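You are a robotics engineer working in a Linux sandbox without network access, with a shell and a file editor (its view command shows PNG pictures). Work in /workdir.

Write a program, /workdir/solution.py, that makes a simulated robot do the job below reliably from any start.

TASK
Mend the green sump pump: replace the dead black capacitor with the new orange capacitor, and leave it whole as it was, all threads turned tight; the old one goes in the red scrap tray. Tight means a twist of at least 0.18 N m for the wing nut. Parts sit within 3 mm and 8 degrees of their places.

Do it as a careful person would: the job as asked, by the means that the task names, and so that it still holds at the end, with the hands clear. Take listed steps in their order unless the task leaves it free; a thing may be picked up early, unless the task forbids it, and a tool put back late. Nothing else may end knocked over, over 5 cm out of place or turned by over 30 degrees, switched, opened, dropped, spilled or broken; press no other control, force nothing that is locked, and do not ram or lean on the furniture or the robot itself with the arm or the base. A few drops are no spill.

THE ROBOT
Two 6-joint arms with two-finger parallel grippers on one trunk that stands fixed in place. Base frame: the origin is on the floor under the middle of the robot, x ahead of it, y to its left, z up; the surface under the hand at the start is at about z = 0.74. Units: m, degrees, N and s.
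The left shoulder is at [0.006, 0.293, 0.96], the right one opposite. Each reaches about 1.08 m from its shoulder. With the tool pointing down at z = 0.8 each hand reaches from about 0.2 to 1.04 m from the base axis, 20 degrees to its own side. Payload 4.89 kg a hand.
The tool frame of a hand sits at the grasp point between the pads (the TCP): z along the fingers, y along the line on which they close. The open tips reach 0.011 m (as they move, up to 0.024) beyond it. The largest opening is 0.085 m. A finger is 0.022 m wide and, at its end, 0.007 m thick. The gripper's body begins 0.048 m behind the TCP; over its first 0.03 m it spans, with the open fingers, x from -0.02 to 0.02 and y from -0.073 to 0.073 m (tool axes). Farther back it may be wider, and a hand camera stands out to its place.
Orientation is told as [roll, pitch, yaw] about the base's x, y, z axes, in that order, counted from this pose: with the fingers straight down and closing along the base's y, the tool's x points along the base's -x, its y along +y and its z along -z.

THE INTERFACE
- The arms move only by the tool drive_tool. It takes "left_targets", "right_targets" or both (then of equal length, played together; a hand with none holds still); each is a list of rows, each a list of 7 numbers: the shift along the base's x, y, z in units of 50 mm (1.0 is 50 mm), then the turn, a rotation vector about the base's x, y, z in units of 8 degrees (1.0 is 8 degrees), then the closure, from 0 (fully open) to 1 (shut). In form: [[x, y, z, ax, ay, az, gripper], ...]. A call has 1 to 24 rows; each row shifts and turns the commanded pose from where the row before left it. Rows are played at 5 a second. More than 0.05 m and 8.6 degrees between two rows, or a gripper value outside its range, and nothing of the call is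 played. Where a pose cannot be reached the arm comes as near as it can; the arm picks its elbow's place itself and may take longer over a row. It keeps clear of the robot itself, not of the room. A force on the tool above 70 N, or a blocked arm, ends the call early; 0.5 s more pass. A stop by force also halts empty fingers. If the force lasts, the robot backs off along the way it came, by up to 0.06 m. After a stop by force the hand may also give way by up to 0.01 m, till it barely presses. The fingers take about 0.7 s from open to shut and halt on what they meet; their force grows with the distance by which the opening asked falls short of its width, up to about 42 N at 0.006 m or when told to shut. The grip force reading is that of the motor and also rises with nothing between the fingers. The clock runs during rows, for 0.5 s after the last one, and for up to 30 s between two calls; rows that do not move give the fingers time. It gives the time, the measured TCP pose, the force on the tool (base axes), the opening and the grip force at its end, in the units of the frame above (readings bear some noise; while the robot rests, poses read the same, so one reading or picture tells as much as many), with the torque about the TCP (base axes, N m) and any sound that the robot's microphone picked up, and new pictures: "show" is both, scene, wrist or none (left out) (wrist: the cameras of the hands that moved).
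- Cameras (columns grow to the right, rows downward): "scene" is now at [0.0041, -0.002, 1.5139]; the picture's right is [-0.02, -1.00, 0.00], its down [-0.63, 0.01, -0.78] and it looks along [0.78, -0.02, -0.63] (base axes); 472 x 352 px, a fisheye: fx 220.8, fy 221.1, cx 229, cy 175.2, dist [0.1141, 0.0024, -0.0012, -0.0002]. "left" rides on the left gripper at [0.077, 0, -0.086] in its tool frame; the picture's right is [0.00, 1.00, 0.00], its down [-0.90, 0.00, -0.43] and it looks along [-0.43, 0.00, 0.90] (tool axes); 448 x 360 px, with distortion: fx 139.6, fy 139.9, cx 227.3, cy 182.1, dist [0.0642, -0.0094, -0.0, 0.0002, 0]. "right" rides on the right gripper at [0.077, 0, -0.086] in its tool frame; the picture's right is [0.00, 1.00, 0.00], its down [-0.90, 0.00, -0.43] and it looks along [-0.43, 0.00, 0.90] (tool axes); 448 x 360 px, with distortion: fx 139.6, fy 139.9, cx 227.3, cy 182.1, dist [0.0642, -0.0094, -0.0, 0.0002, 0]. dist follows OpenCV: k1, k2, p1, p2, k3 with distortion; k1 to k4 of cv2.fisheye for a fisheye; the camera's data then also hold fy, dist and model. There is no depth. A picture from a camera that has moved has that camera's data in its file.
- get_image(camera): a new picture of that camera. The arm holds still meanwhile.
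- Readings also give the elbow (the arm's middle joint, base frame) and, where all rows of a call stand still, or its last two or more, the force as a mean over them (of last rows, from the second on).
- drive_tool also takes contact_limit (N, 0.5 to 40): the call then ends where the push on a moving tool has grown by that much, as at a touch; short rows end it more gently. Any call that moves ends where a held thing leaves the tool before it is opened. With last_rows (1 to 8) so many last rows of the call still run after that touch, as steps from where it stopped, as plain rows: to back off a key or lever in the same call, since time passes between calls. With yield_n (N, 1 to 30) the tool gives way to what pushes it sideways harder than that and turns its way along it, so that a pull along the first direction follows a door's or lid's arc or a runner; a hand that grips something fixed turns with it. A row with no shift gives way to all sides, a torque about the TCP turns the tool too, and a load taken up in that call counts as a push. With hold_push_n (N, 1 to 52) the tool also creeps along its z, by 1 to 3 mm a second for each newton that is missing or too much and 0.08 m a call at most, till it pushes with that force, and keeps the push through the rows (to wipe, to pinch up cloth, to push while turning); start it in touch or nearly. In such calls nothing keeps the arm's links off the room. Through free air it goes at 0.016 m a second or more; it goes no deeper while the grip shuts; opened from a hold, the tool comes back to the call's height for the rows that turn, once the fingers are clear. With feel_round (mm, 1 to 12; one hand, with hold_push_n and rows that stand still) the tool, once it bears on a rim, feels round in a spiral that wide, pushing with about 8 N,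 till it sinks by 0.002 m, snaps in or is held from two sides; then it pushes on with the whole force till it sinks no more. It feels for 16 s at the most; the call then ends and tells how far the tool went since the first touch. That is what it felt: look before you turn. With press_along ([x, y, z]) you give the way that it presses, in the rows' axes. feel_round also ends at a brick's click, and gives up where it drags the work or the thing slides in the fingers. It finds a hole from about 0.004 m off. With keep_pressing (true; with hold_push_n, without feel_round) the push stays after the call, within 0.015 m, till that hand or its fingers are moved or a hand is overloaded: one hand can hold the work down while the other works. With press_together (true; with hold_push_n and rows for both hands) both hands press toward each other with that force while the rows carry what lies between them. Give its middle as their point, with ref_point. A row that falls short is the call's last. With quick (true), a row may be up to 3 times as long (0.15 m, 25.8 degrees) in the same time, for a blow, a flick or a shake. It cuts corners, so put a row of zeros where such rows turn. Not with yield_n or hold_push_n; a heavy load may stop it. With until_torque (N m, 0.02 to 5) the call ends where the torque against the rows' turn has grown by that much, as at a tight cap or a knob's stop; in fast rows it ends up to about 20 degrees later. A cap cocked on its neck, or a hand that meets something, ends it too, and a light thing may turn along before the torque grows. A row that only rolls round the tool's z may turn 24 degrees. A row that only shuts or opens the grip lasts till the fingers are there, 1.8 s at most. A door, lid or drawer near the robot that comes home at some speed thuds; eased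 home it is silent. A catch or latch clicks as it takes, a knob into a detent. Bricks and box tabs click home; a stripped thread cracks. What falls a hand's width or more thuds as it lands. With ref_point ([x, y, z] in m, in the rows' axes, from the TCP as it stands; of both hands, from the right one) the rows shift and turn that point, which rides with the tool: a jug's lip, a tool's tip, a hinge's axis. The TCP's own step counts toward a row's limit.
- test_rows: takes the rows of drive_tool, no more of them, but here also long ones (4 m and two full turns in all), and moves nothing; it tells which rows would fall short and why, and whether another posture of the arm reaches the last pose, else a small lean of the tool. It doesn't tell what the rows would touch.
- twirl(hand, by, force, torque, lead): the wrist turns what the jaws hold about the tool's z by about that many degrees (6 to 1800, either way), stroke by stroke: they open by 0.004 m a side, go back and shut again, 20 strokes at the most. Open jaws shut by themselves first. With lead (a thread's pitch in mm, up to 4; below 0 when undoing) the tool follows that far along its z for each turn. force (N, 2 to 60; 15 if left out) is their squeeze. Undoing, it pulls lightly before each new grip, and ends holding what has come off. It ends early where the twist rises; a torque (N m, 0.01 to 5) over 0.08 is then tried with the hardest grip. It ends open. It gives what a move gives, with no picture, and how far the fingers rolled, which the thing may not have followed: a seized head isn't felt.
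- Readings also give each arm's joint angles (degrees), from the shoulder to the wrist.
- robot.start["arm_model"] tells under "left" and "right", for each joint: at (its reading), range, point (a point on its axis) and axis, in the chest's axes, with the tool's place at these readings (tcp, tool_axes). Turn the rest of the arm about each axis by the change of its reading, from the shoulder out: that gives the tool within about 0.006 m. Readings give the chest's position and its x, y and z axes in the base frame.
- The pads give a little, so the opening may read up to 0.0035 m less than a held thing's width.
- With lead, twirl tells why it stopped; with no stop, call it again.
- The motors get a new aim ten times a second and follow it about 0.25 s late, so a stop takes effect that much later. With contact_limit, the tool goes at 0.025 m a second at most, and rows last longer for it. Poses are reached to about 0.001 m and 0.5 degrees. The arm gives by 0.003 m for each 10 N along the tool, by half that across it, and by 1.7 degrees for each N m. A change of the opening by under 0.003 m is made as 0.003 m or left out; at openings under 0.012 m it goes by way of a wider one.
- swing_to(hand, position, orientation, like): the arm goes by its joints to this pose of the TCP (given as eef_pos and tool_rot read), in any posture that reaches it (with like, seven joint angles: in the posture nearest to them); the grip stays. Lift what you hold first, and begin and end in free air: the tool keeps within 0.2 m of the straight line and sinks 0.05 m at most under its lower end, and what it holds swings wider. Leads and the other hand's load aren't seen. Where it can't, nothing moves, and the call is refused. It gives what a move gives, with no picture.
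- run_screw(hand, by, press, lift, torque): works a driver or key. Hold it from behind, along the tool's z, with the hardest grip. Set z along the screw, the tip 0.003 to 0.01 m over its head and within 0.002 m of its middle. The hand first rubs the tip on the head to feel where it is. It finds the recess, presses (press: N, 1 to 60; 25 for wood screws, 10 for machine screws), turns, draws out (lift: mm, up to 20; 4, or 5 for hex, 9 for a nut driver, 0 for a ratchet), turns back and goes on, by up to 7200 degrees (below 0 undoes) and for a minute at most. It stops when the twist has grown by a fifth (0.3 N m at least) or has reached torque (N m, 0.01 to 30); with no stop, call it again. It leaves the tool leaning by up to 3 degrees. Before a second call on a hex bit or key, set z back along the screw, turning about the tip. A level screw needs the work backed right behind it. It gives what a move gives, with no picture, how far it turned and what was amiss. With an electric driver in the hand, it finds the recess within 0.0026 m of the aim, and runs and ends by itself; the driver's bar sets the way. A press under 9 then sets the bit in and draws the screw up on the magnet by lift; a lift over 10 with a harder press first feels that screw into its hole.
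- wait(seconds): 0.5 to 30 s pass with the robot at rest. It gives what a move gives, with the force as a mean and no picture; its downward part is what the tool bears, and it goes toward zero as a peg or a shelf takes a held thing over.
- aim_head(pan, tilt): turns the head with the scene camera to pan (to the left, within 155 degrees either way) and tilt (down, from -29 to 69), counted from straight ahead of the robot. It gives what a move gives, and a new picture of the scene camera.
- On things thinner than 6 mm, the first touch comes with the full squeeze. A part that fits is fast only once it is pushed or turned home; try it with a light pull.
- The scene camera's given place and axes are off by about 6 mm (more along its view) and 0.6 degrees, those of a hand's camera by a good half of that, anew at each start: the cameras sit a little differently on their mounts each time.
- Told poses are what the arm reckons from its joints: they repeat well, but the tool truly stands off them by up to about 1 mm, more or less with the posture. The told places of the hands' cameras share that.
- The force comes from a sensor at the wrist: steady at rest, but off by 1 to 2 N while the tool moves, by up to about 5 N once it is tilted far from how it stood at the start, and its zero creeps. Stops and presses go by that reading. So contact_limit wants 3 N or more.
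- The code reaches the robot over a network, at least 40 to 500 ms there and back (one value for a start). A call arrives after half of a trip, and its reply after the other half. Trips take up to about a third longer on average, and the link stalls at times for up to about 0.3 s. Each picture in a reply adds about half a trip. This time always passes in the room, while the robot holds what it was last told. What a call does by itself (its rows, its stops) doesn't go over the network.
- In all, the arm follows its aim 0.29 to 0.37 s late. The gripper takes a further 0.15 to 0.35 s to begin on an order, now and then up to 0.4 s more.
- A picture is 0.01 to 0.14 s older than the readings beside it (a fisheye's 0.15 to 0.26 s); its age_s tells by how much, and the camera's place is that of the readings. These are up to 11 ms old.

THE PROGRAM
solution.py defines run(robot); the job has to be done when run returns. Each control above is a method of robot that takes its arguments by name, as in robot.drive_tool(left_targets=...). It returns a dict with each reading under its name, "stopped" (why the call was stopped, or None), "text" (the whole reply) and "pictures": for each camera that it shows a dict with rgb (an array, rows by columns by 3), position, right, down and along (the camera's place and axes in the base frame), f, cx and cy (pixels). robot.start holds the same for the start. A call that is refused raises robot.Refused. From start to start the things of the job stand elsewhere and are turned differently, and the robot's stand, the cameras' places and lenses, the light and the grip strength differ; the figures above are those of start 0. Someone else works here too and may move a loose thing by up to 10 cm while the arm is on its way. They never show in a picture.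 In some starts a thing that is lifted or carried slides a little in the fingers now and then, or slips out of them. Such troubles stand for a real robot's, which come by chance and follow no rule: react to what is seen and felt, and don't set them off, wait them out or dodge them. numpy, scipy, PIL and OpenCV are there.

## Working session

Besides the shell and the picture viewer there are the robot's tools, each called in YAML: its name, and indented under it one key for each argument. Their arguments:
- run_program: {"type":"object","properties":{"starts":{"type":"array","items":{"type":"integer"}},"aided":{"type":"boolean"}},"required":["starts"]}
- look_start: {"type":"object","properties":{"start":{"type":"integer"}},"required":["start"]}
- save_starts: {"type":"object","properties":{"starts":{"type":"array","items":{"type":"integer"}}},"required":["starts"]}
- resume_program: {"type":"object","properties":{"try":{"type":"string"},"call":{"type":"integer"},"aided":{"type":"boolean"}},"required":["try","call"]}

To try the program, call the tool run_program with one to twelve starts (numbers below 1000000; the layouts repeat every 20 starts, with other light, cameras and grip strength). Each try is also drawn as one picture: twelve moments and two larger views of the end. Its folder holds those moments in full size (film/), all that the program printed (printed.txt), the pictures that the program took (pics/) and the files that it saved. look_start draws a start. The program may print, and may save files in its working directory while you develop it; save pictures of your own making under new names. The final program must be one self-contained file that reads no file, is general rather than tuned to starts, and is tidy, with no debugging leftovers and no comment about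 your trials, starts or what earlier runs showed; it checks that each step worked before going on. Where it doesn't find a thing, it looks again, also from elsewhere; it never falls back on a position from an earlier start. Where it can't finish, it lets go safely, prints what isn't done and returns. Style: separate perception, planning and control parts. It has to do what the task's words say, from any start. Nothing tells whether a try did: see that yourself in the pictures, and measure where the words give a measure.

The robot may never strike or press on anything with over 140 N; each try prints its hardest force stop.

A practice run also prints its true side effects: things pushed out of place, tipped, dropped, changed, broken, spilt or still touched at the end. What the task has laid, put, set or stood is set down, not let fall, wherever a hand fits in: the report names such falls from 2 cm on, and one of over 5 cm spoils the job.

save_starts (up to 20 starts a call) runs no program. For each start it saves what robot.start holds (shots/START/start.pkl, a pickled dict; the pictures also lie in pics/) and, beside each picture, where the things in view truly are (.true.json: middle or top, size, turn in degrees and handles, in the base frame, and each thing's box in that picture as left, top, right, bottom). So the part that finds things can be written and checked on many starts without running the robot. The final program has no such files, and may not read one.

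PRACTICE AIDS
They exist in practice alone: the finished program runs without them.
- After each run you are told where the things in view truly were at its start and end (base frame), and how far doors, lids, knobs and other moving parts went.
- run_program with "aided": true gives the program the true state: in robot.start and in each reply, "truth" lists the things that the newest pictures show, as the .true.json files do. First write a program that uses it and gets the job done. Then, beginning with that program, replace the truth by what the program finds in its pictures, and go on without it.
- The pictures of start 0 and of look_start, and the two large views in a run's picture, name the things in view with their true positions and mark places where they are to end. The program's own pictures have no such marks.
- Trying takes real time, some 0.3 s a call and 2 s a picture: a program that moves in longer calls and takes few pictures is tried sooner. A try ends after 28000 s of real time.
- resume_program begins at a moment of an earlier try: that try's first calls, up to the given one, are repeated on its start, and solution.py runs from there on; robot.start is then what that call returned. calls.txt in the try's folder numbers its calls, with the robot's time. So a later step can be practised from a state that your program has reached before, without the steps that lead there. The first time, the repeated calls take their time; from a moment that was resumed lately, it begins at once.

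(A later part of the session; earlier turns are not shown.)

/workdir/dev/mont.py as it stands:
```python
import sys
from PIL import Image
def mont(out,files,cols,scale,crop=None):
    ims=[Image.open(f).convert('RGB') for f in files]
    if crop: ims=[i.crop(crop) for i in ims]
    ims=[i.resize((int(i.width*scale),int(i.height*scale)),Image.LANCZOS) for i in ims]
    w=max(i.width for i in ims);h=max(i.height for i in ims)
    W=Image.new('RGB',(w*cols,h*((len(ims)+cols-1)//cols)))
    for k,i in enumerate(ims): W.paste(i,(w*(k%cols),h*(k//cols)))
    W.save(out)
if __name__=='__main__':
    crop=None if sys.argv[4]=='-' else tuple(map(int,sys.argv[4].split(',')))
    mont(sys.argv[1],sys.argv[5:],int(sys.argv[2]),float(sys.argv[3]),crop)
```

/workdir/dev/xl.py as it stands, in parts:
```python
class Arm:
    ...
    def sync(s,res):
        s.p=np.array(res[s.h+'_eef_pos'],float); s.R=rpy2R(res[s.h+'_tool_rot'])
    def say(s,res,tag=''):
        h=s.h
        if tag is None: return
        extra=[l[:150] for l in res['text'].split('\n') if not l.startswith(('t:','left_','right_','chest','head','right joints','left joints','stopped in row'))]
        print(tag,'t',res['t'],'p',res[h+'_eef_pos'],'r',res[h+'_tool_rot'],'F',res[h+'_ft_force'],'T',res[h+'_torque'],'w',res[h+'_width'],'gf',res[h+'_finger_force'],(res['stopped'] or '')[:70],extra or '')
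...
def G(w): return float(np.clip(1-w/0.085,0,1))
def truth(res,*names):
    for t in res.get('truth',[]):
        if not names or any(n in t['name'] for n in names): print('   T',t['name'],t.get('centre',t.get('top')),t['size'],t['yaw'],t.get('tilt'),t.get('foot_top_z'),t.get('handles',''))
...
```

```bash
cd /workdir && cat >> dev/xl.py <<'E'
def roll(deg,g):
    n=int(np.ceil(abs(deg)/23.9)); return [[0,0,0,0,0,deg/n/8,g]]*n
def still(g,n=1): return [[0,0,0,0,0,0,g]]*n
def park(a,xy,yaw=None):
    a.go([a.p[0],a.p[1],1.02]); a.go([xy[0],xy[1],1.02],None if yaw is None else [0,0,yaw]); a.go([xy[0],xy[1],0.785])
    a.go([xy[0],xy[1],0.76],step=0.002,contact_limit=3,tag='set')
    a.go(g=G(0.05)); r=a.go([xy[0],xy[1],0.82],show='wrist'); truth(r,'nut'); a.go([xy[0],xy[1],1.02])
E
cat > dev/e1.py <<'E'
def run(robot):
    import time
    a=Arm(robot,'right'); a.g=1.0
    a.go([a.p[0],a.p[1],1.02]); a.go(rpy=[0,0,90]); a.go(rpy=[0,0,0])
    park(a,(0.42,-0.2))
    for (x,y),pk in (((0.561,0.079),(0.42,-0.13)),((0.663,0.02),(0.42,-0.06))):
        a.go([x,y,1.02],[0,0,0],g=G(0.047)); a.go([x,y,0.965]); a.go([x,y,0.955],step=0.003,contact_limit=4)
        gc,go=G(0.029),G(0.047)
        t0=time.time()
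        for k in range(14):
            r=robot.drive_tool(right_targets=still(gc)+roll(180,gc)+still(gc)); a.say(r,'turn%d'%k)
            if k>=11:
                a.sync(r); a.g=gc; p0=a.p.copy()
                r=a.go(a.p+[0,0,0.008],step=0.002,contact_limit=4,tag='pull')
                if not r['stopped']: break
                a.go(p0)
            r=robot.drive_tool(right_targets=still(go)+roll(-180,go)+[[0,0,0.01,0,0,0,go]]+still(go))
        print('real',time.time()-t0)
        a.go([a.p[0],a.p[1],1.02]); a.go(rpy=[0,0,90]); a.go(rpy=[0,0,0])
        park(a,pk)
    a.go([0.595,0.02,1.02],[0,0,90],g=G(0.04)); a.go([0.595,0.02,0.98]); a.go([0.595,0.02,0.966],step=0.003,contact_limit=4)
    a.go(g=1.0,tail=2,tag='grip',show='wrist')
    a.go([0.595,0.02,0.976],step=0.002,tag='lift',tail=2)
    r=a.go([0.595,0.02,1.06],step=0.01,tag='lift',tail=3,show='both'); truth(r)
E
cat dev/base.py dev/xl.py dev/e1.py > solution.py
```

```text
(no output)
```

resume_program:
  try: "runs/005_start5"
  call: 29
  aided: true

```text
start 5: the program ran to its end; ended at 521 s after 90 calls; force stops 0; side effects: sump cover is still touched; picture: runs/006_start5/film.png
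truly, at the start (base frame, m): new orange capacitor middle [0.728, -0.149, 0.767], turned 16.0 degrees; sump pump cover middle [0.607, 0.02, 0.918], turned -90.0 degrees; wing nut middle [0.663, 0.02, 0.93], turned -90.0 degrees; wing nut middle [0.561, 0.079, 0.93], turned -90.0 degrees; wing nut middle [0.561, -0.039, 0.93], turned -90.0 degrees; red scrap tray top [0.689, 0.204, 0.744], turned -125.0 degrees
truly, at the end (base frame, m): new orange capacitor middle [0.728, -0.149, 0.767], turned 16.0 degrees; red cushion cap middle [0.595, 0.02, 0.908], turned -90.0 degrees; sump pump cover middle [0.607, 0.019, 1.005], turned -90.0 degrees; wing nut middle [0.42, -0.06, 0.75], turned 90.0 degrees; wing nut middle [0.421, -0.129, 0.75], turned 94.0 degrees; wing nut middle [0.421, -0.2, 0.75], turned -90.0 degrees; red scrap tray top [0.689, 0.204, 0.744], turned -125.0 degrees; green sump pump middle [0.604, 0.008, 0.836], turned -90.0 degrees; red scrap tray middle [0.689, 0.204, 0.755], turned -125.0 degrees
575] r [-0.1, -0.1, -179.8] F [0.2, 0.3, 0.4] T [-0.03, 0.02, -0.02] w 0.0316 gf 17.5  
turn6 t 447.6 p [0.6634, 0.0198, 0.9587] r [-0.1, 0.0, -179.7] F [0.1, 0.2, 2.7] T [-0.08, 0.01, -0.04] w 0.0316 gf 17.4  
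turn7 t 454.7 p [0.6629, 0.0199, 0.9584] r [0.1, -0.1, 179.9] F [0.2, 0.2, 0.0] T [-0.04, 0.05, 0.0] w 0.0316 gf 17.5  
turn8 t 462.1 p [0.6633, 0.0199, 0.9591] r [0.0, -0.2, -180.0] F [0.7, 0.6, 0.3] T [-0.07, 0.09, 0.0] w 0.0316 gf 20.2  
turn9 t 469.0 p [0.6627, 0.0199, 0.9598] r [-0.2, -0.1, 180.0] F [0.2, 0.1, 2.8] T [-0.06, 0.07, -0.01] w 0.0316 gf 17.2  
turn10 t 475.8 p [0.6633, 0.0199, 0.9606] r [-0.1, 0.2, -179.7] F [3.4, 1.1, 2.4] T [-0.08, 0.02, -0.02] w 0.0316 gf 17.3  
turn11 t 482.9 p [0.663, 0.0199, 0.9608] r [-0.1, 0.0, -179.7] F [0.3, 0.2, 0.3] T [0.0, 0.05, 0.01] w 0.0316 gf 17.4  
pull t 484.8 p [0.6633, 0.0201, 0.9678] r [-0.1, 0.0, -179.8] F [0.2, 0.6, 0.2] T [-0.1, 0.06, 0.0] w 0.0316 gf 17.2  
real 92.23792719841003
set t 500.6 p [0.42, -0.0601, 0.7748] r [0.0, 0.0, 0.0] F [0.3, 0.0, 0.8] T [0.01, 0.04, 0.02] w 0.0316 gf 17.3 stopped in row 7 (right hand): the force on the tool changed by as muc 
   T wing nut [0.42, -0.06, 0.75] [0.032, 0.015, 0.02] 90.0 0 [0.74, 0.76] 
   T wing nut [0.421, -0.129, 0.75] [0.032, 0.015, 0.02] 94.0 0 [0.74, 0.76] 
   T wing nut [0.421, -0.2, 0.75] [0.032, 0.015, 0.02] -90.0 0 [0.74, 0.76] 
grip t 514.5 p [0.5951, 0.0203, 0.9666] r [0.1, 0.0, 89.8] F [-0.6, 0.2, 1.2] T [-0.03, 0.01, 0.08] w 0.0116 gf 35.9  
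lift t 517.2 p [0.5952, 0.0201, 0.9761] r [0.1, 0.0, 89.8] F [0.5, 0.1, -4.5] T [-0.02, 0.1, 0.0] w 0.0119 gf 35.7  
lift t 520.5 p [0.5951, 0.0198, 1.0598] r [0.1, 0.0, 89.8] F [0.2, 0.2, -4.6] T [-0.03, 0.06, 0.01] w 0.0119 gf 36.1  
   T new orange capacitor [0.728, -0.149, 0.767] [0.03, 0.03, 0.055] 16.0 0 [0.74, 0.795] 
   T red cushion cap [0.595, 0.02, 0.908] [0.039, 0.039, 0.013] -90.0 0 [0.902, 0.915] 
   T sump pump cover [0.607, 0.019, 1.005] [0.137, 0.132, 0.092] -90.0 0 [0.959, 1.052] [[0.595, 0.019, 1.043]]
   T wing nut [0.42, -0.06, 0.75] [0.032, 0.015, 0.02] 90.0 0 [0.74, 0.76] 
   T wing nut [0.421, -0.129, 0.75] [0.032, 0.015, 0.02] 94.0 0 [0.74, 0.76] 
   T wing nut [0.421, -0.2, 0.75] [0.032, 0.015, 0.02] -90.0 0 [0.74, 0.76] 
   T red scrap tray [0.689, 0.204, 0.744] [0.104, 0.134] -125.0 None None 
   T green sump pump [0.604, 0.008, 0.836] [0.186, 0.141, 0.192] -90.0 0 [0.74, 0.932] 
   T red scrap tray [0.689, 0.204, 0.755] [0.11, 0.14, 0.03] -125.0 0 [0.74, 0.77]
```

```bash
cd /workdir && d=$(ls -d runs/* | tail -1); echo $d; cat $d/printed.txt | cut -c1-260 | head -40; ls $d/pics | grep png | tr '\n' ' '; tail -2 $d/calls.txt
```

```text
runs/006_start5
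set t 276.1 p [0.4193, -0.2002, 0.7764] r [-0.1, 0.1, 0.2] F [0.4, 0.0, 1.0] T [0.02, 0.05, 0.03] w 0.0313 gf 35.3 stopped in row 7 (right hand): the force on the tool changed by as muc 
   T wing nut [0.663, 0.02, 0.93] [0.032, 0.015, 0.02] -90.0 0 [0.92, 0.94] 
   T wing nut [0.561, 0.079, 0.93] [0.032, 0.015, 0.02] -90.0 0 [0.92, 0.94] 
   T wing nut [0.421, -0.2, 0.75] [0.032, 0.015, 0.02] -90.0 0 [0.74, 0.76] 
turn0 t 292.2 p [0.5609, 0.0787, 0.9555] r [0.2, -0.2, -179.8] F [-2.6, -0.1, 3.1] T [-0.03, 0.12, -0.02] w 0.0316 gf 16.6  
turn1 t 299.2 p [0.5602, 0.0789, 0.9559] r [0.3, 0.0, -179.7] F [-3.2, -0.2, 2.8] T [-0.09, 0.17, -0.01] w 0.0316 gf 20.6  
turn2 t 307.1 p [0.5607, 0.0788, 0.9561] r [0.3, -0.2, -179.9] F [-2.8, 0.1, 0.3] T [-0.06, 0.1, -0.02] w 0.0316 gf 17.4  
turn3 t 314.1 p [0.5605, 0.079, 0.9569] r [0.4, 0.0, -179.8] F [-3.1, 0.0, 1.3] T [0.0, 0.13, -0.03] w 0.0316 gf 17.3  
turn4 t 321.1 p [0.561, 0.0788, 0.9572] r [0.0, -0.3, 179.9] F [-2.3, -0.2, 0.4] T [-0.03, 0.17, -0.02] w 0.0316 gf 16.9  
turn5 t 328.2 p [0.5606, 0.0788, 0.958] r [0.3, -0.3, 179.7] F [-3.4, -0.4, 0.8] T [-0.14, 0.12, -0.03] w 0.0316 gf 16.9  
turn6 t 335.3 p [0.5606, 0.079, 0.9583] r [0.4, -0.1, -179.9] F [-2.9, -0.4, 2.4] T [-0.05, 0.13, -0.02] w 0.0316 gf 17.5  
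turn7 t 342.7 p [0.5606, 0.0789, 0.9594] r [0.2, -0.3, -179.9] F [-3.2, -1.0, 3.0] T [-0.01, 0.12, -0.02] w 0.0316 gf 17.5  
turn8 t 350.4 p [0.5603, 0.0789, 0.9598] r [0.1, -0.3, -180.0] F [-3.9, -0.9, 3.1] T [-0.04, 0.1, -0.01] w 0.0316 gf 20.8  
turn9 t 357.9 p [0.5609, 0.0787, 0.9602] r [0.0, -0.3, 180.0] F [-3.3, -0.7, 2.3] T [-0.07, 0.14, -0.03] w 0.0316 gf 21.0  
turn10 t 365.8 p [0.561, 0.0788, 0.9607] r [0.1, -0.4, 179.9] F [-3.5, -1.0, 3.0] T [-0.06, 0.15, 0.0] w 0.0316 gf 21.0  
turn11 t 373.5 p [0.5609, 0.0787, 0.9606] r [0.2, 0.1, 179.8] F [0.3, 0.5, 0.4] T [-0.08, 0.11, 0.01] w 0.0319 gf 21.0  
pull t 375.4 p [0.5613, 0.0792, 0.968] r [0.2, 0.2, 179.7] F [0.0, 0.4, -0.5] T [-0.07, 0.01, 0.0] w 0.0319 gf 20.5  
real 68.62681245803833
set t 391.2 p [0.421, -0.1294, 0.7748] r [-0.1, -0.2, 0.0] F [0.0, 0.2, 1.0] T [0.0, 0.0, 0.03] w 0.0319 gf 20.5 stopped in row 7 (right hand): the force on the tool changed by as muc 
   T wing nut [0.663, 0.02, 0.93] [0.032, 0.015, 0.02] -90.0 0 [0.92, 0.94] 
   T wing nut [0.421, -0.129, 0.75] [0.032, 0.015, 0.02] 94.0 0 [0.74, 0.76] 
   T wing nut [0.421, -0.2, 0.75] [0.032, 0.015, 0.02] -90.0 0 [0.74, 0.76] 
turn0 t 405.5 p [0.6634, 0.02, 0.9559] r [-0.1, 0.1, -179.7] F [3.4, 0.4, 2.5] T [-0.09, -0.03, -0.01] w 0.0316 gf 17.4  
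turn1 t 412.5 p [0.6632, 0.0199, 0.9557] r [-0.1, -0.1, -179.8] F [0.2, 0.3, 0.1] T [-0.04, 0.01, 0.0] w 0.0316 gf 17.5  
turn2 t 419.4 p [0.6628, 0.0201, 0.9561] r [0.0, -0.1, 180.0] F [0.0, 0.2, 0.0] T [-0.04, 0.0, -0.02] w 0.0316 gf 16.9  
turn3 t 426.4 p [0.663, 0.02, 0.9565] r [-0.2, -0.2, -179.8] F [0.7, 0.3, 0.1] T [-0.04, 0.09, 0.02] w 0.0316 gf 16.8  
turn4 t 433.5 p [0.663, 0.0198, 0.9576] r [0.0, -0.1, -179.8] F [0.3, 0.7, 2.6] T [-0.11, 0.07, -0.04] w 0.0316 gf 17.0  
turn5 t 440.6 p [0.6628, 0.0198, 0.9575] r [-0.1, -0.1, -179.8] F [0.2, 0.3, 0.4] T [-0.03, 0.02, -0.02] w 0.0316 gf 17.5  
turn6 t 447.6 p [0.6634, 0.0198, 0.9587] r [-0.1, 0.0, -179.7] F [0.1, 0.2, 2.7] T [-0.08, 0.01, -0.04] w 0.0316 gf 17.4  
turn7 t 454.7 p [0.6629, 0.0199, 0.9584] r [0.1, -0.1, 179.9] F [0.2, 0.2, 0.0] T [-0.04, 0.05, 0.0] w 0.0316 gf 17.5  
turn8 t 462.1 p [0.6633, 0.0199, 0.9591] r [0.0, -0.2, -180.0] F [0.7, 0.6, 0.3] T [-0.07, 0.09, 0.0] w 0.0316 gf 20.2  
turn9 t 469.0 p [0.6627, 0.0199, 0.9598] r [-0.2, -0.1, 180.0] F [0.2, 0.1, 2.8] T [-0.06, 0.07, -0.01] w 0.0316 gf 17.2  
turn10 t 475.8 p [0.6633, 0.0199, 0.9606] r [-0.1, 0.2, -179.7] F [3.4, 1.1, 2.4] T [-0.08, 0.02, -0.02] w 0.0316 gf 17.3  
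turn11 t 482.9 p [0.663, 0.0199, 0.9608] r [-0.1, 0.0, -179.7] F [0.3, 0.2, 0.3] T [0.0, 0.05, 0.01] w 0.0316 gf 17.4  
pull t 484.8 p [0.6633, 0.0201, 0.9678] r [-0.1, 0.0, -179.8] F [0.2, 0.6, 0.2] T [-0.1, 0.06, 0.0] w 0.0316 gf 17.2  
real 92.23792719841003
set t 500.6 p [0.42, -0.0601, 0.7748] r [0.0, 0.0, 0.0] F [0.3, 0.0, 0.8] T [0.01, 0.04, 0.02] w 0.0316 gf 17.3 stopped in row 7 (right hand): the force on the tool changed by as muc 
   T wing nut [0.42, -0.06, 0.75] [0.032, 0.015, 0.02] 90.0 0 [0.74, 0.76] 
   T wing nut [0.421, -0.129, 0.75] [0.032, 0.015, 0.02] 94.0 0 [0.74, 0.76] 
   T wing nut [0.421, -0.2, 0.75] [0.032, 0.015, 0.02] -90.0 0 [0.74, 0.76] 
044_right.png 054_right.png 097_right.png 138_right.png 144_right.png 146_right.png 146_scene.png 118 517.2 s drive_tool
119 520.5 s drive_tool
```

```bash
cd /workdir && cat > dev/e1.py <<'E'
def run(robot):
    a=Arm(robot,'right'); a.g=1.0
    b=Arm(robot,'left'); b.go([0.35,0.45,1.2])
    a.go([0.595,0.02,1.08]); a.go([0.43,0.09,1.08],step=0.02); a.go([0.43,0.09,0.85],step=0.02)
    a.go([0.43,0.09,0.825],step=0.002,contact_limit=6,tag='set')
    a.go(g=G(0.04)); a.go([0.43,0.09,1.0])
    r=a.go([0.65,0.02,0.98],[0,0,0],g=0,tail=3,show='both'); truth(r)
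    r=a.go([0.67,0.02,0.95],[0,0,0],tail=3,show='wrist')
    r=a.go([0.595,0.02,0.96],[0,0,0],tail=3,show='wrist')
    r=a.go([0.595,0.02,0.96],[0,0,90],tail=3,show='wrist')
    r=a.go([0.595,0.02,0.96],[0,0,170],tail=3,show='wrist')
    r=a.go([0.595,0.02,0.96],[0,0,0])
    r=a.go([0.595,0.02,0.96],[0,0,-90],tail=3,show='wrist')
    r=a.go([0.595,0.02,0.96],[0,0,0])
    r=a.go([0.58,0.02,0.96],[0,-30,0],tail=3,show='wrist'); truth(r)
    r=a.go([0.595,0.02,1.0],[0,0,0],tail=3,show='wrist')
E
cat dev/base.py dev/xl.py dev/e1.py > solution.py
```

```text
(no output)
```

resume_program:
  try: "runs/006_start5"
  call: 119
  aided: true

```text
start 5: the program ran to its end; ended at 571 s after 17 calls; force stops 0; side effects: none; picture: runs/007_start5/film.png
truly, at the start (base frame, m): new orange capacitor middle [0.728, -0.149, 0.767], turned 16.0 degrees; sump pump cover middle [0.607, 0.02, 0.918], turned -90.0 degrees; wing nut middle [0.663, 0.02, 0.93], turned -90.0 degrees; wing nut middle [0.561, 0.079, 0.93], turned -90.0 degrees; wing nut middle [0.561, -0.039, 0.93], turned -90.0 degrees; red scrap tray top [0.689, 0.204, 0.744], turned -125.0 degrees
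truly, at the end (base frame, m): new orange capacitor middle [0.728, -0.149, 0.767], turned 16.0 degrees; red cushion cap middle [0.595, 0.02, 0.908], turned -90.0 degrees; sump pump cover middle [0.442, 0.091, 0.786], turned -90.0 degrees; clamp bar middle [0.595, 0.02, 0.919], turned -90.0 degrees; wing nut middle [0.42, -0.06, 0.75], turned 90.0 degrees; wing nut middle [0.421, -0.129, 0.75], turned 94.0 degrees; wing nut middle [0.421, -0.2, 0.75], turned -90.0 degrees; dead black capacitor middle [0.595, 0.02, 0.883], turned -90.0 degrees; red scrap tray top [0.689, 0.204, 0.744], turned -125.0 degrees; green sump pump middle [0.604, 0.008, 0.836], turned -90.0 degrees; red scrap tray middle [0.689, 0.204, 0.755], turned -125.0 degrees; leaflet middle [0.896, -0.271, 0.873], turned -96.0 degrees
set t 533.5 p [0.4305, 0.0907, 0.8356] r [0.3, 0.1, 90.0] F [0.5, 0.2, -2.8] T [-0.07, 0.06, 0.03] w 0.0116 gf 36.1 stopped in row 11 (right hand): the force on the tool changed by as mu 
   T new orange capacitor [0.728, -0.149, 0.767] [0.03, 0.03, 0.055] 16.0 0 [0.74, 0.795] 
   T red cushion cap [0.595, 0.02, 0.908] [0.039, 0.039, 0.013] -90.0 0 [0.902, 0.915] 
   T sump pump cover [0.442, 0.091, 0.786] [0.137, 0.132, 0.092] -90.0 0 [0.74, 0.832] [[0.431, 0.091, 0.824]]
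   T clamp bar [0.595, 0.02, 0.919] [0.08, 0.014, 0.008] -90.0 0 [0.915, 0.923] 
   T wing nut [0.42, -0.06, 0.75] [0.032, 0.015, 0.02] 90.0 0 [0.74, 0.76] 
   T wing nut [0.421, -0.129, 0.75] [0.032, 0.015, 0.02] 94.0 0 [0.74, 0.76] 
   T wing nut [0.421, -0.2, 0.75] [0.032, 0.015, 0.02] -90.0 0 [0.74, 0.76] 
   T red scrap tray [0.689, 0.204, 0.744] [0.104, 0.134] -125.0 None None 
   T green sump pump [0.604, 0.008, 0.836] [0.186, 0.141, 0.192] -90.0 0 [0.74, 0.932] 
   T red scrap tray [0.689, 0.204, 0.755] [0.11, 0.14, 0.03] -125.0 0 [0.74, 0.77] 
   T leaflet [0.896, -0.271, 0.873] [0.42, 0.193, 0.265] -96.0 0 [0.74, 1.005] 
   T casing tube [0.605, 0.43, 0.809] [0.06, 0.06, 0.137] -90.0 0 [0.74, 0.877] 
   T new orange capacitor [0.728, -0.149, 0.767] [0.03, 0.03, 0.055] 16.0 0 [0.74, 0.795] 
   T red cushion cap [0.595, 0.02, 0.908] [0.039, 0.039, 0.013] -90.0 0 [0.902, 0.915] 
   T sump pump cover [0.442, 0.091, 0.786] [0.137, 0.132, 0.092] -90.0 0 [0.74, 0.832] [[0.431, 0.091, 0.824]]
   T clamp bar [0.595, 0.02, 0.919] [0.08, 0.014, 0.008] -90.0 0 [0.915, 0.923] 
   T wing nut [0.42, -0.06, 0.75] [0.032, 0.015, 0.02] 90.0 0 [0.74, 0.76] 
   T wing nut [0.421, -0.129, 0.75] [0.032, 0.015, 0.02] 94.0 0 [0.74, 0.76] 
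   T wing nut [0.421, -0.2, 0.75] [0.032, 0.015, 0.02] -90.0 0 [0.74, 0.76] 
   T dead black capacitor [0.595, 0.02, 0.883] [0.03, 0.03, 0.055] -90.0 0 [0.856, 0.911] 
   T red scrap tray [0.689, 0.204, 0.744] [0.104, 0.134] -125.0 None None 
   T green sump pump [0.604, 0.008, 0.836] [0.186, 0.141, 0.192] -90.0 0 [0.74, 0.932] 
   T red scrap tray [0.689, 0.204, 0.755] [0.11, 0.14, 0.03] -125.0 0 [0.74, 0.77] 
   T casing tube [0.605, 0.43, 0.809] [0.06, 0.06, 0.137] -90.0 0 [0.74, 0.877] 
   T leaflet [0.896, -0.271, 0.873] [0.42, 0.193, 0.265] -96.0 0 [0.74, 1.005]
```

```bash
cd /workdir && d=$(ls -d runs/* | tail -1); echo $d; head -3 $d/printed.txt | cut -c1-260; ls $d/pics | grep png | tr '\n' ' '; tail -1 $d/calls.txt; python3 dev/mont.py pics/a.png 4 3 144,90,304,260 $(ls $d/pics/*right.png | tail -8)
```

```text
runs/007_start5
set t 533.5 p [0.4305, 0.0907, 0.8356] r [0.3, 0.1, 90.0] F [0.5, 0.2, -2.8] T [-0.07, 0.06, 0.03] w 0.0116 gf 36.1 stopped in row 11 (right hand): the force on the tool changed by as mu 
   T new orange capacitor [0.728, -0.149, 0.767] [0.03, 0.03, 0.055] 16.0 0 [0.74, 0.795] 
   T red cushion cap [0.595, 0.02, 0.908] [0.039, 0.039, 0.013] -90.0 0 [0.902, 0.915] 
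147_right.png 147_scene.png 155_right.png 155_scene.png 156_right.png 157_right.png 158_right.png 159_right.png 161_right.png 163_right.png 164_right.png 136 570.8 s drive_tool
```

View /workdir/pics/a.png

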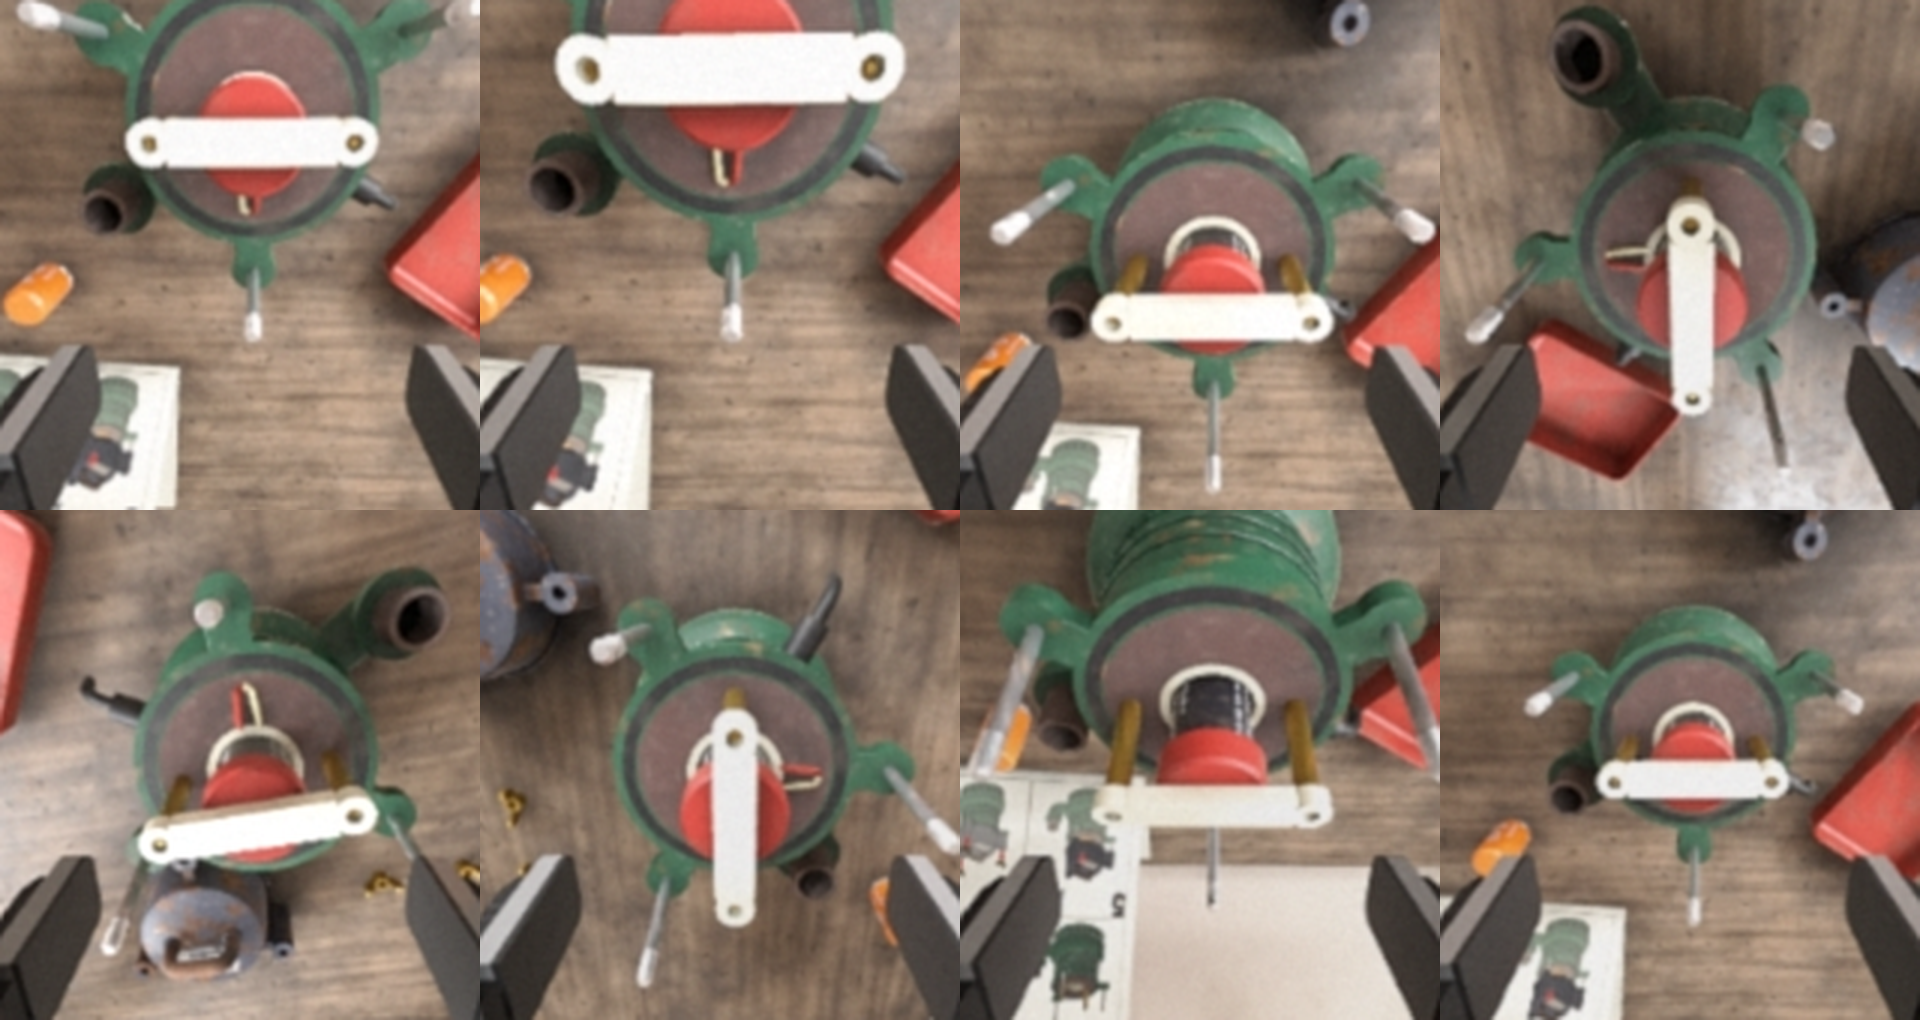

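```bash
cd /workdir && cat > dev/e1.py <<'E'
def tip(w): return float(np.interp(w,[0,0.015,0.032,0.05,0.085],[0.024,0.0243,0.0235,0.0207,0.0108]))
def take(a,xy,ztip,w,yaw,tag):
    a.go([xy[0],xy[1],1.0],[0,0,yaw],g=G(w+0.016)); z=ztip+tip(w)
    a.go([xy[0],xy[1],z+0.015]); a.go([xy[0],xy[1],z],step=0.003,contact_limit=4)
    a.go(g=G(w-0.004),tail=2,tag=tag+' grip',show='wrist')
    for k in range(5): a.go(a.p+[0,0,0.003],step=0.002,tail=2,tag=tag+' lift')
    r=a.go([xy[0],xy[1],1.0],step=0.02,tail=2,show='wrist',tag='up'); truth(r,tag)
    return z
def put(a,xy,z,w,tag,yaw=None):
    a.go([xy[0],xy[1],1.0],None if yaw is None else [0,0,yaw]); a.go([xy[0],xy[1],z+0.008])
    a.go([xy[0],xy[1],z-0.004],step=0.002,contact_limit=3,tag=tag+' set')
    a.go(g=G(w+0.016)); r=a.go([xy[0],xy[1],0.84],show='wrist'); truth(r,tag); a.go([xy[0],xy[1],1.0])
def run(robot):
    a=Arm(robot,'right'); a.g=0.0
    c=(0.595,0.02)
    z=take(a,c,0.9162,0.014,90,'bar'); put(a,(0.52,-0.27),z-0.175,0.014,'bar')
    a.go([0.65,0.02,1.0],[0,0,0]); a.go([0.65,0.02,0.96],show='wrist',tail=2)
    z=take(a,c,0.904,0.039,90,'cushion'); put(a,(0.52,-0.16),z-0.162,0.039,'cushion')
    a.go([0.65,0.02,1.0],[0,0,0]); a.go([0.65,0.02,0.96],show='wrist',tail=2)
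    z=take(a,c,0.888,0.03,90,'black')
    b=Arm(robot,'left'); b.go([0.55,0.3,1.0],[-45,0,0]); b.go([0.595,0.15,0.93],[-80,0,0],show='wrist',tail=2)
    a.go(a.p+[0,0,0.05]); robot.get_image(camera='left'); b.go([0.55,0.3,1.0],[-45,0,0]); b.go([0.35,0.45,1.2],[0,0,0])
    put(a,(0.689,0.204),z-0.112,0.03,'black')
    a.go([0.67,0.02,1.0],[0,0,0]); a.go([0.67,0.02,0.95],show='wrist',tail=2)
    a.go([0.62,0.02,0.96],show='wrist',tail=2)
    a.go([0.62,0.02,1.0])
E
cat dev/base.py dev/xl.py dev/e1.py > solution.py
```

```text
(no output)
```

resume_program:
  try: "runs/007_start5"
  call: 136
  aided: true

```text
start 5: the program ran to its end; ended at 695 s after 62 calls; force stops 0; side effects: none; picture: runs/008_start5/film.png
truly, at the start (base frame, m): new orange capacitor middle [0.728, -0.149, 0.767], turned 16.0 degrees; sump pump cover middle [0.607, 0.02, 0.918], turned -90.0 degrees; wing nut middle [0.663, 0.02, 0.93], turned -90.0 degrees; wing nut middle [0.561, 0.079, 0.93], turned -90.0 degrees; wing nut middle [0.561, -0.039, 0.93], turned -90.0 degrees; red scrap tray top [0.689, 0.204, 0.744], turned -125.0 degrees
truly, at the end (base frame, m): new orange capacitor middle [0.728, -0.149, 0.767], turned 16.0 degrees; red cushion cap middle [0.52, -0.16, 0.746], turned -90.0 degrees; sump pump cover middle [0.442, 0.091, 0.786], turned -90.0 degrees; clamp bar middle [0.519, -0.27, 0.744], turned -90.0 degrees; wing nut middle [0.42, -0.06, 0.75], turned 90.0 degrees; wing nut middle [0.421, -0.129, 0.75], turned 94.0 degrees; wing nut middle [0.421, -0.2, 0.75], turned -90.0 degrees; dead black capacitor middle [0.685, 0.198, 0.771], turned -90.0 degrees; red scrap tray top [0.689, 0.204, 0.744], turned -125.0 degrees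; green sump pump middle [0.604, 0.008, 0.836], turned -90.0 degrees; red scrap tray middle [0.689, 0.204, 0.755], turned -125.0 degrees; leaflet middle [0.896, -0.271, 0.873], turned -96.0 degrees; casing tube middle [0.605, 0.43, 0.809], turned -90.0 degrees
0.0 0 [0.74, 0.748] 
cushion grip t 616.4 p [0.5946, 0.0202, 0.9259] r [0.4, 0.0, 90.2] F [0.0, 0.5, 0.9] T [-0.07, 0.0, 0.01] w 0.0389 gf 11.5  
cushion lift t 618.2 p [0.5946, 0.02, 0.9289] r [0.4, 0.0, 90.2] F [0.2, 0.6, 0.0] T [-0.09, 0.07, 0.01] w 0.0389 gf 12.0  
cushion lift t 619.9 p [0.5948, 0.0202, 0.9319] r [0.4, 0.0, 90.2] F [0.5, 0.5, -0.1] T [-0.07, 0.12, 0.01] w 0.0389 gf 12.1  
cushion lift t 621.7 p [0.5944, 0.0199, 0.9347] r [0.4, 0.0, 90.2] F [0.0, 0.1, 0.1] T [-0.04, 0.03, -0.01] w 0.0389 gf 12.1  
cushion lift t 623.4 p [0.5947, 0.0201, 0.9379] r [0.4, 0.0, 90.2] F [0.1, 0.6, 0.2] T [-0.1, 0.04, 0.0] w 0.0389 gf 12.3  
cushion lift t 625.1 p [0.5946, 0.0199, 0.941] r [0.4, 0.0, 90.2] F [0.5, 0.6, 0.4] T [-0.1, 0.1, 0.0] w 0.0389 gf 12.2  
up t 627.1 p [0.5948, 0.02, 0.9999] r [0.4, 0.0, 90.2] F [0.2, 0.6, -0.1] T [-0.09, 0.05, 0.0] w 0.0389 gf 11.7  
   T red cushion cap [0.595, 0.02, 0.983] [0.039, 0.039, 0.013] -90.0 1 [0.976, 0.99] 
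cushion set t 633.5 p [0.5197, -0.1599, 0.7638] r [0.4, 0.0, 90.2] F [0.7, 0.5, 0.9] T [-0.08, 0.1, 0.02] w 0.0389 gf 12.1 stopped in row 7 (right hand): the force on the tool changed by as muc 
   T red cushion cap [0.52, -0.16, 0.746] [0.039, 0.039, 0.013] -90.0 0 [0.74, 0.753] 
black grip t 652.4 p [0.5939, 0.0197, 0.9116] r [-0.1, -0.1, 89.9] F [0.3, 0.2, 1.2] T [-0.04, 0.07, 0.04] w 0.0299 gf 17.8  
black lift t 654.3 p [0.5941, 0.0197, 0.9144] r [-0.1, 0.0, 89.9] F [0.3, 0.0, -0.2] T [-0.02, 0.07, 0.02] w 0.0299 gf 17.0  
black lift t 656.0 p [0.5939, 0.0196, 0.9173] r [-0.1, 0.0, 89.9] F [0.2, 0.5, -0.4] T [-0.08, 0.07, 0.01] w 0.0299 gf 17.5  
black lift t 657.7 p [0.594, 0.0197, 0.92] r [-0.1, -0.1, 89.9] F [0.2, 0.2, -0.5] T [-0.03, 0.05, 0.01] w 0.0299 gf 17.1  
black lift t 659.4 p [0.5942, 0.0197, 0.9235] r [-0.1, 0.0, 89.9] F [0.2, 0.4, -0.4] T [-0.07, 0.05, 0.0] w 0.0299 gf 17.6  
black lift t 661.1 p [0.5941, 0.0193, 0.9261] r [-0.1, 0.0, 89.9] F [0.2, 0.2, -0.4] T [-0.03, 0.05, 0.0] w 0.0299 gf 17.0  
up t 663.2 p [0.5944, 0.0196, 1.0001] r [-0.1, 0.0, 89.9] F [0.1, 0.5, -0.7] T [-0.1, 0.04, 0.01] w 0.0299 gf 17.5  
   T dead black capacitor [0.594, 0.02, 0.972] [0.03, 0.03, 0.055] -90.0 0 [0.944, 0.999] 
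black set t 681.6 p [0.6847, 0.1977, 0.7996] r [-0.5, -0.1, 89.9] F [0.3, 0.4, 1.6] T [-0.06, 0.08, 0.03] w 0.0299 gf 17.1 stopped in row 7 (right hand): the force on the tool changed by as muc 
   T dead black capacitor [0.685, 0.198, 0.771] [0.03, 0.03, 0.055] -90.0 0 [0.744, 0.799]
```

```bash
cd /workdir && d=$(ls -d runs/* | tail -1); echo $d; head -24 $d/printed.txt | cut -c1-160; ls $d/pics | grep png | tr '\n' ' '; tail -1 $d/calls.txt; python3 dev/mont.py pics/a.png 5 2.2 134,70,314,290 $(ls $d/pics/*t.png | tail -15)
```

```text
runs/008_start5
bar grip t 579.7 p [0.595, 0.0205, 0.9406] r [-0.3, 0.1, 89.9] F [3.1, 0.8, 1.0] T [-0.08, 0.01, 0.02] w 0.0139 gf 20.8  
bar lift t 581.6 p [0.5946, 0.0204, 0.9429] r [-0.3, 0.1, 89.9] F [0.5, 0.3, 0.8] T [-0.05, 0.02, 0.0] w 0.0139 gf 21.0  ['heard: pop']
bar lift t 583.3 p [0.5943, 0.0204, 0.9458] r [-0.3, 0.1, 89.8] F [0.1, 0.7, 0.3] T [-0.12, 0.05, 0.01] w 0.0139 gf 21.0  
bar lift t 585.0 p [0.5945, 0.0204, 0.949] r [-0.3, 0.1, 89.8] F [0.2, 0.1, -0.2] T [-0.03, 0.05, 0.0] w 0.0139 gf 20.2  
bar lift t 586.8 p [0.5943, 0.0204, 0.9521] r [-0.3, 0.1, 89.8] F [0.0, 0.3, 0.0] T [-0.05, 0.03, 0.0] w 0.0139 gf 20.6  
bar lift t 588.5 p [0.5944, 0.0202, 0.9548] r [-0.3, 0.1, 89.8] F [0.1, 0.4, 0.0] T [-0.06, 0.04, 0.0] w 0.0139 gf 20.4  
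up t 590.6 p [0.5942, 0.0203, 0.9995] r [-0.3, 0.1, 89.8] F [0.2, 0.7, -0.1] T [-0.11, 0.03, -0.02] w 0.0139 gf 21.2  
   T clamp bar [0.594, 0.02, 0.978] [0.08, 0.014, 0.008] -90.0 0 [0.974, 0.982] 
bar set t 597.6 p [0.5188, -0.2695, 0.7651] r [-0.3, 0.1, 89.8] F [0.1, 0.5, 1.2] T [-0.07, 0.04, 0.02] w 0.0139 gf 20.4 stopped in row 7 (right hand): the forc
   T clamp bar [0.519, -0.27, 0.744] [0.08, 0.014, 0.008] -90.0 0 [0.74, 0.748] 
cushion grip t 616.4 p [0.5946, 0.0202, 0.9259] r [0.4, 0.0, 90.2] F [0.0, 0.5, 0.9] T [-0.07, 0.0, 0.01] w 0.0389 gf 11.5  
cushion lift t 618.2 p [0.5946, 0.02, 0.9289] r [0.4, 0.0, 90.2] F [0.2, 0.6, 0.0] T [-0.09, 0.07, 0.01] w 0.0389 gf 12.0  
cushion lift t 619.9 p [0.5948, 0.0202, 0.9319] r [0.4, 0.0, 90.2] F [0.5, 0.5, -0.1] T [-0.07, 0.12, 0.01] w 0.0389 gf 12.1  
cushion lift t 621.7 p [0.5944, 0.0199, 0.9347] r [0.4, 0.0, 90.2] F [0.0, 0.1, 0.1] T [-0.04, 0.03, -0.01] w 0.0389 gf 12.1  
cushion lift t 623.4 p [0.5947, 0.0201, 0.9379] r [0.4, 0.0, 90.2] F [0.1, 0.6, 0.2] T [-0.1, 0.04, 0.0] w 0.0389 gf 12.3  
cushion lift t 625.1 p [0.5946, 0.0199, 0.941] r [0.4, 0.0, 90.2] F [0.5, 0.6, 0.4] T [-0.1, 0.1, 0.0] w 0.0389 gf 12.2  
up t 627.1 p [0.5948, 0.02, 0.9999] r [0.4, 0.0, 90.2] F [0.2, 0.6, -0.1] T [-0.09, 0.05, 0.0] w 0.0389 gf 11.7  
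   T red cushion cap [0.595, 0.02, 0.983] [0.039, 0.039, 0.013] -90.0 1 [0.976, 0.99] 
cushion set t 633.5 p [0.5197, -0.1599, 0.7638] r [0.4, 0.0, 90.2] F [0.7, 0.5, 0.9] T [-0.08, 0.1, 0.02] w 0.0389 gf 12.1 stopped in row 7 (right hand): the fo
   T red cushion cap [0.52, -0.16, 0.746] [0.039, 0.039, 0.013] -90.0 0 [0.74, 0.753] 
black grip t 652.4 p [0.5939, 0.0197, 0.9116] r [-0.1, -0.1, 89.9] F [0.3, 0.2, 1.2] T [-0.04, 0.07, 0.04] w 0.0299 gf 17.8  
black lift t 654.3 p [0.5941, 0.0197, 0.9144] r [-0.1, 0.0, 89.9] F [0.3, 0.0, -0.2] T [-0.02, 0.07, 0.02] w 0.0299 gf 17.0  
black lift t 656.0 p [0.5939, 0.0196, 0.9173] r [-0.1, 0.0, 89.9] F [0.2, 0.5, -0.4] T [-0.08, 0.07, 0.01] w 0.0299 gf 17.5  
black lift t 657.7 p [0.594, 0.0197, 0.92] r [-0.1, -0.1, 89.9] F [0.2, 0.2, -0.5] T [-0.03, 0.05, 0.01] w 0.0299 gf 17.1  
167_right.png 172_right.png 178_right.png 183_right.png 187_right.png 191_right.png 197_right.png 202_right.png 206_right.png 210_right.png 216_right.png 218_left.png 220_left.png 228_right.png 231_right.png 232_right.png 198 694.9 s drive_tool
```

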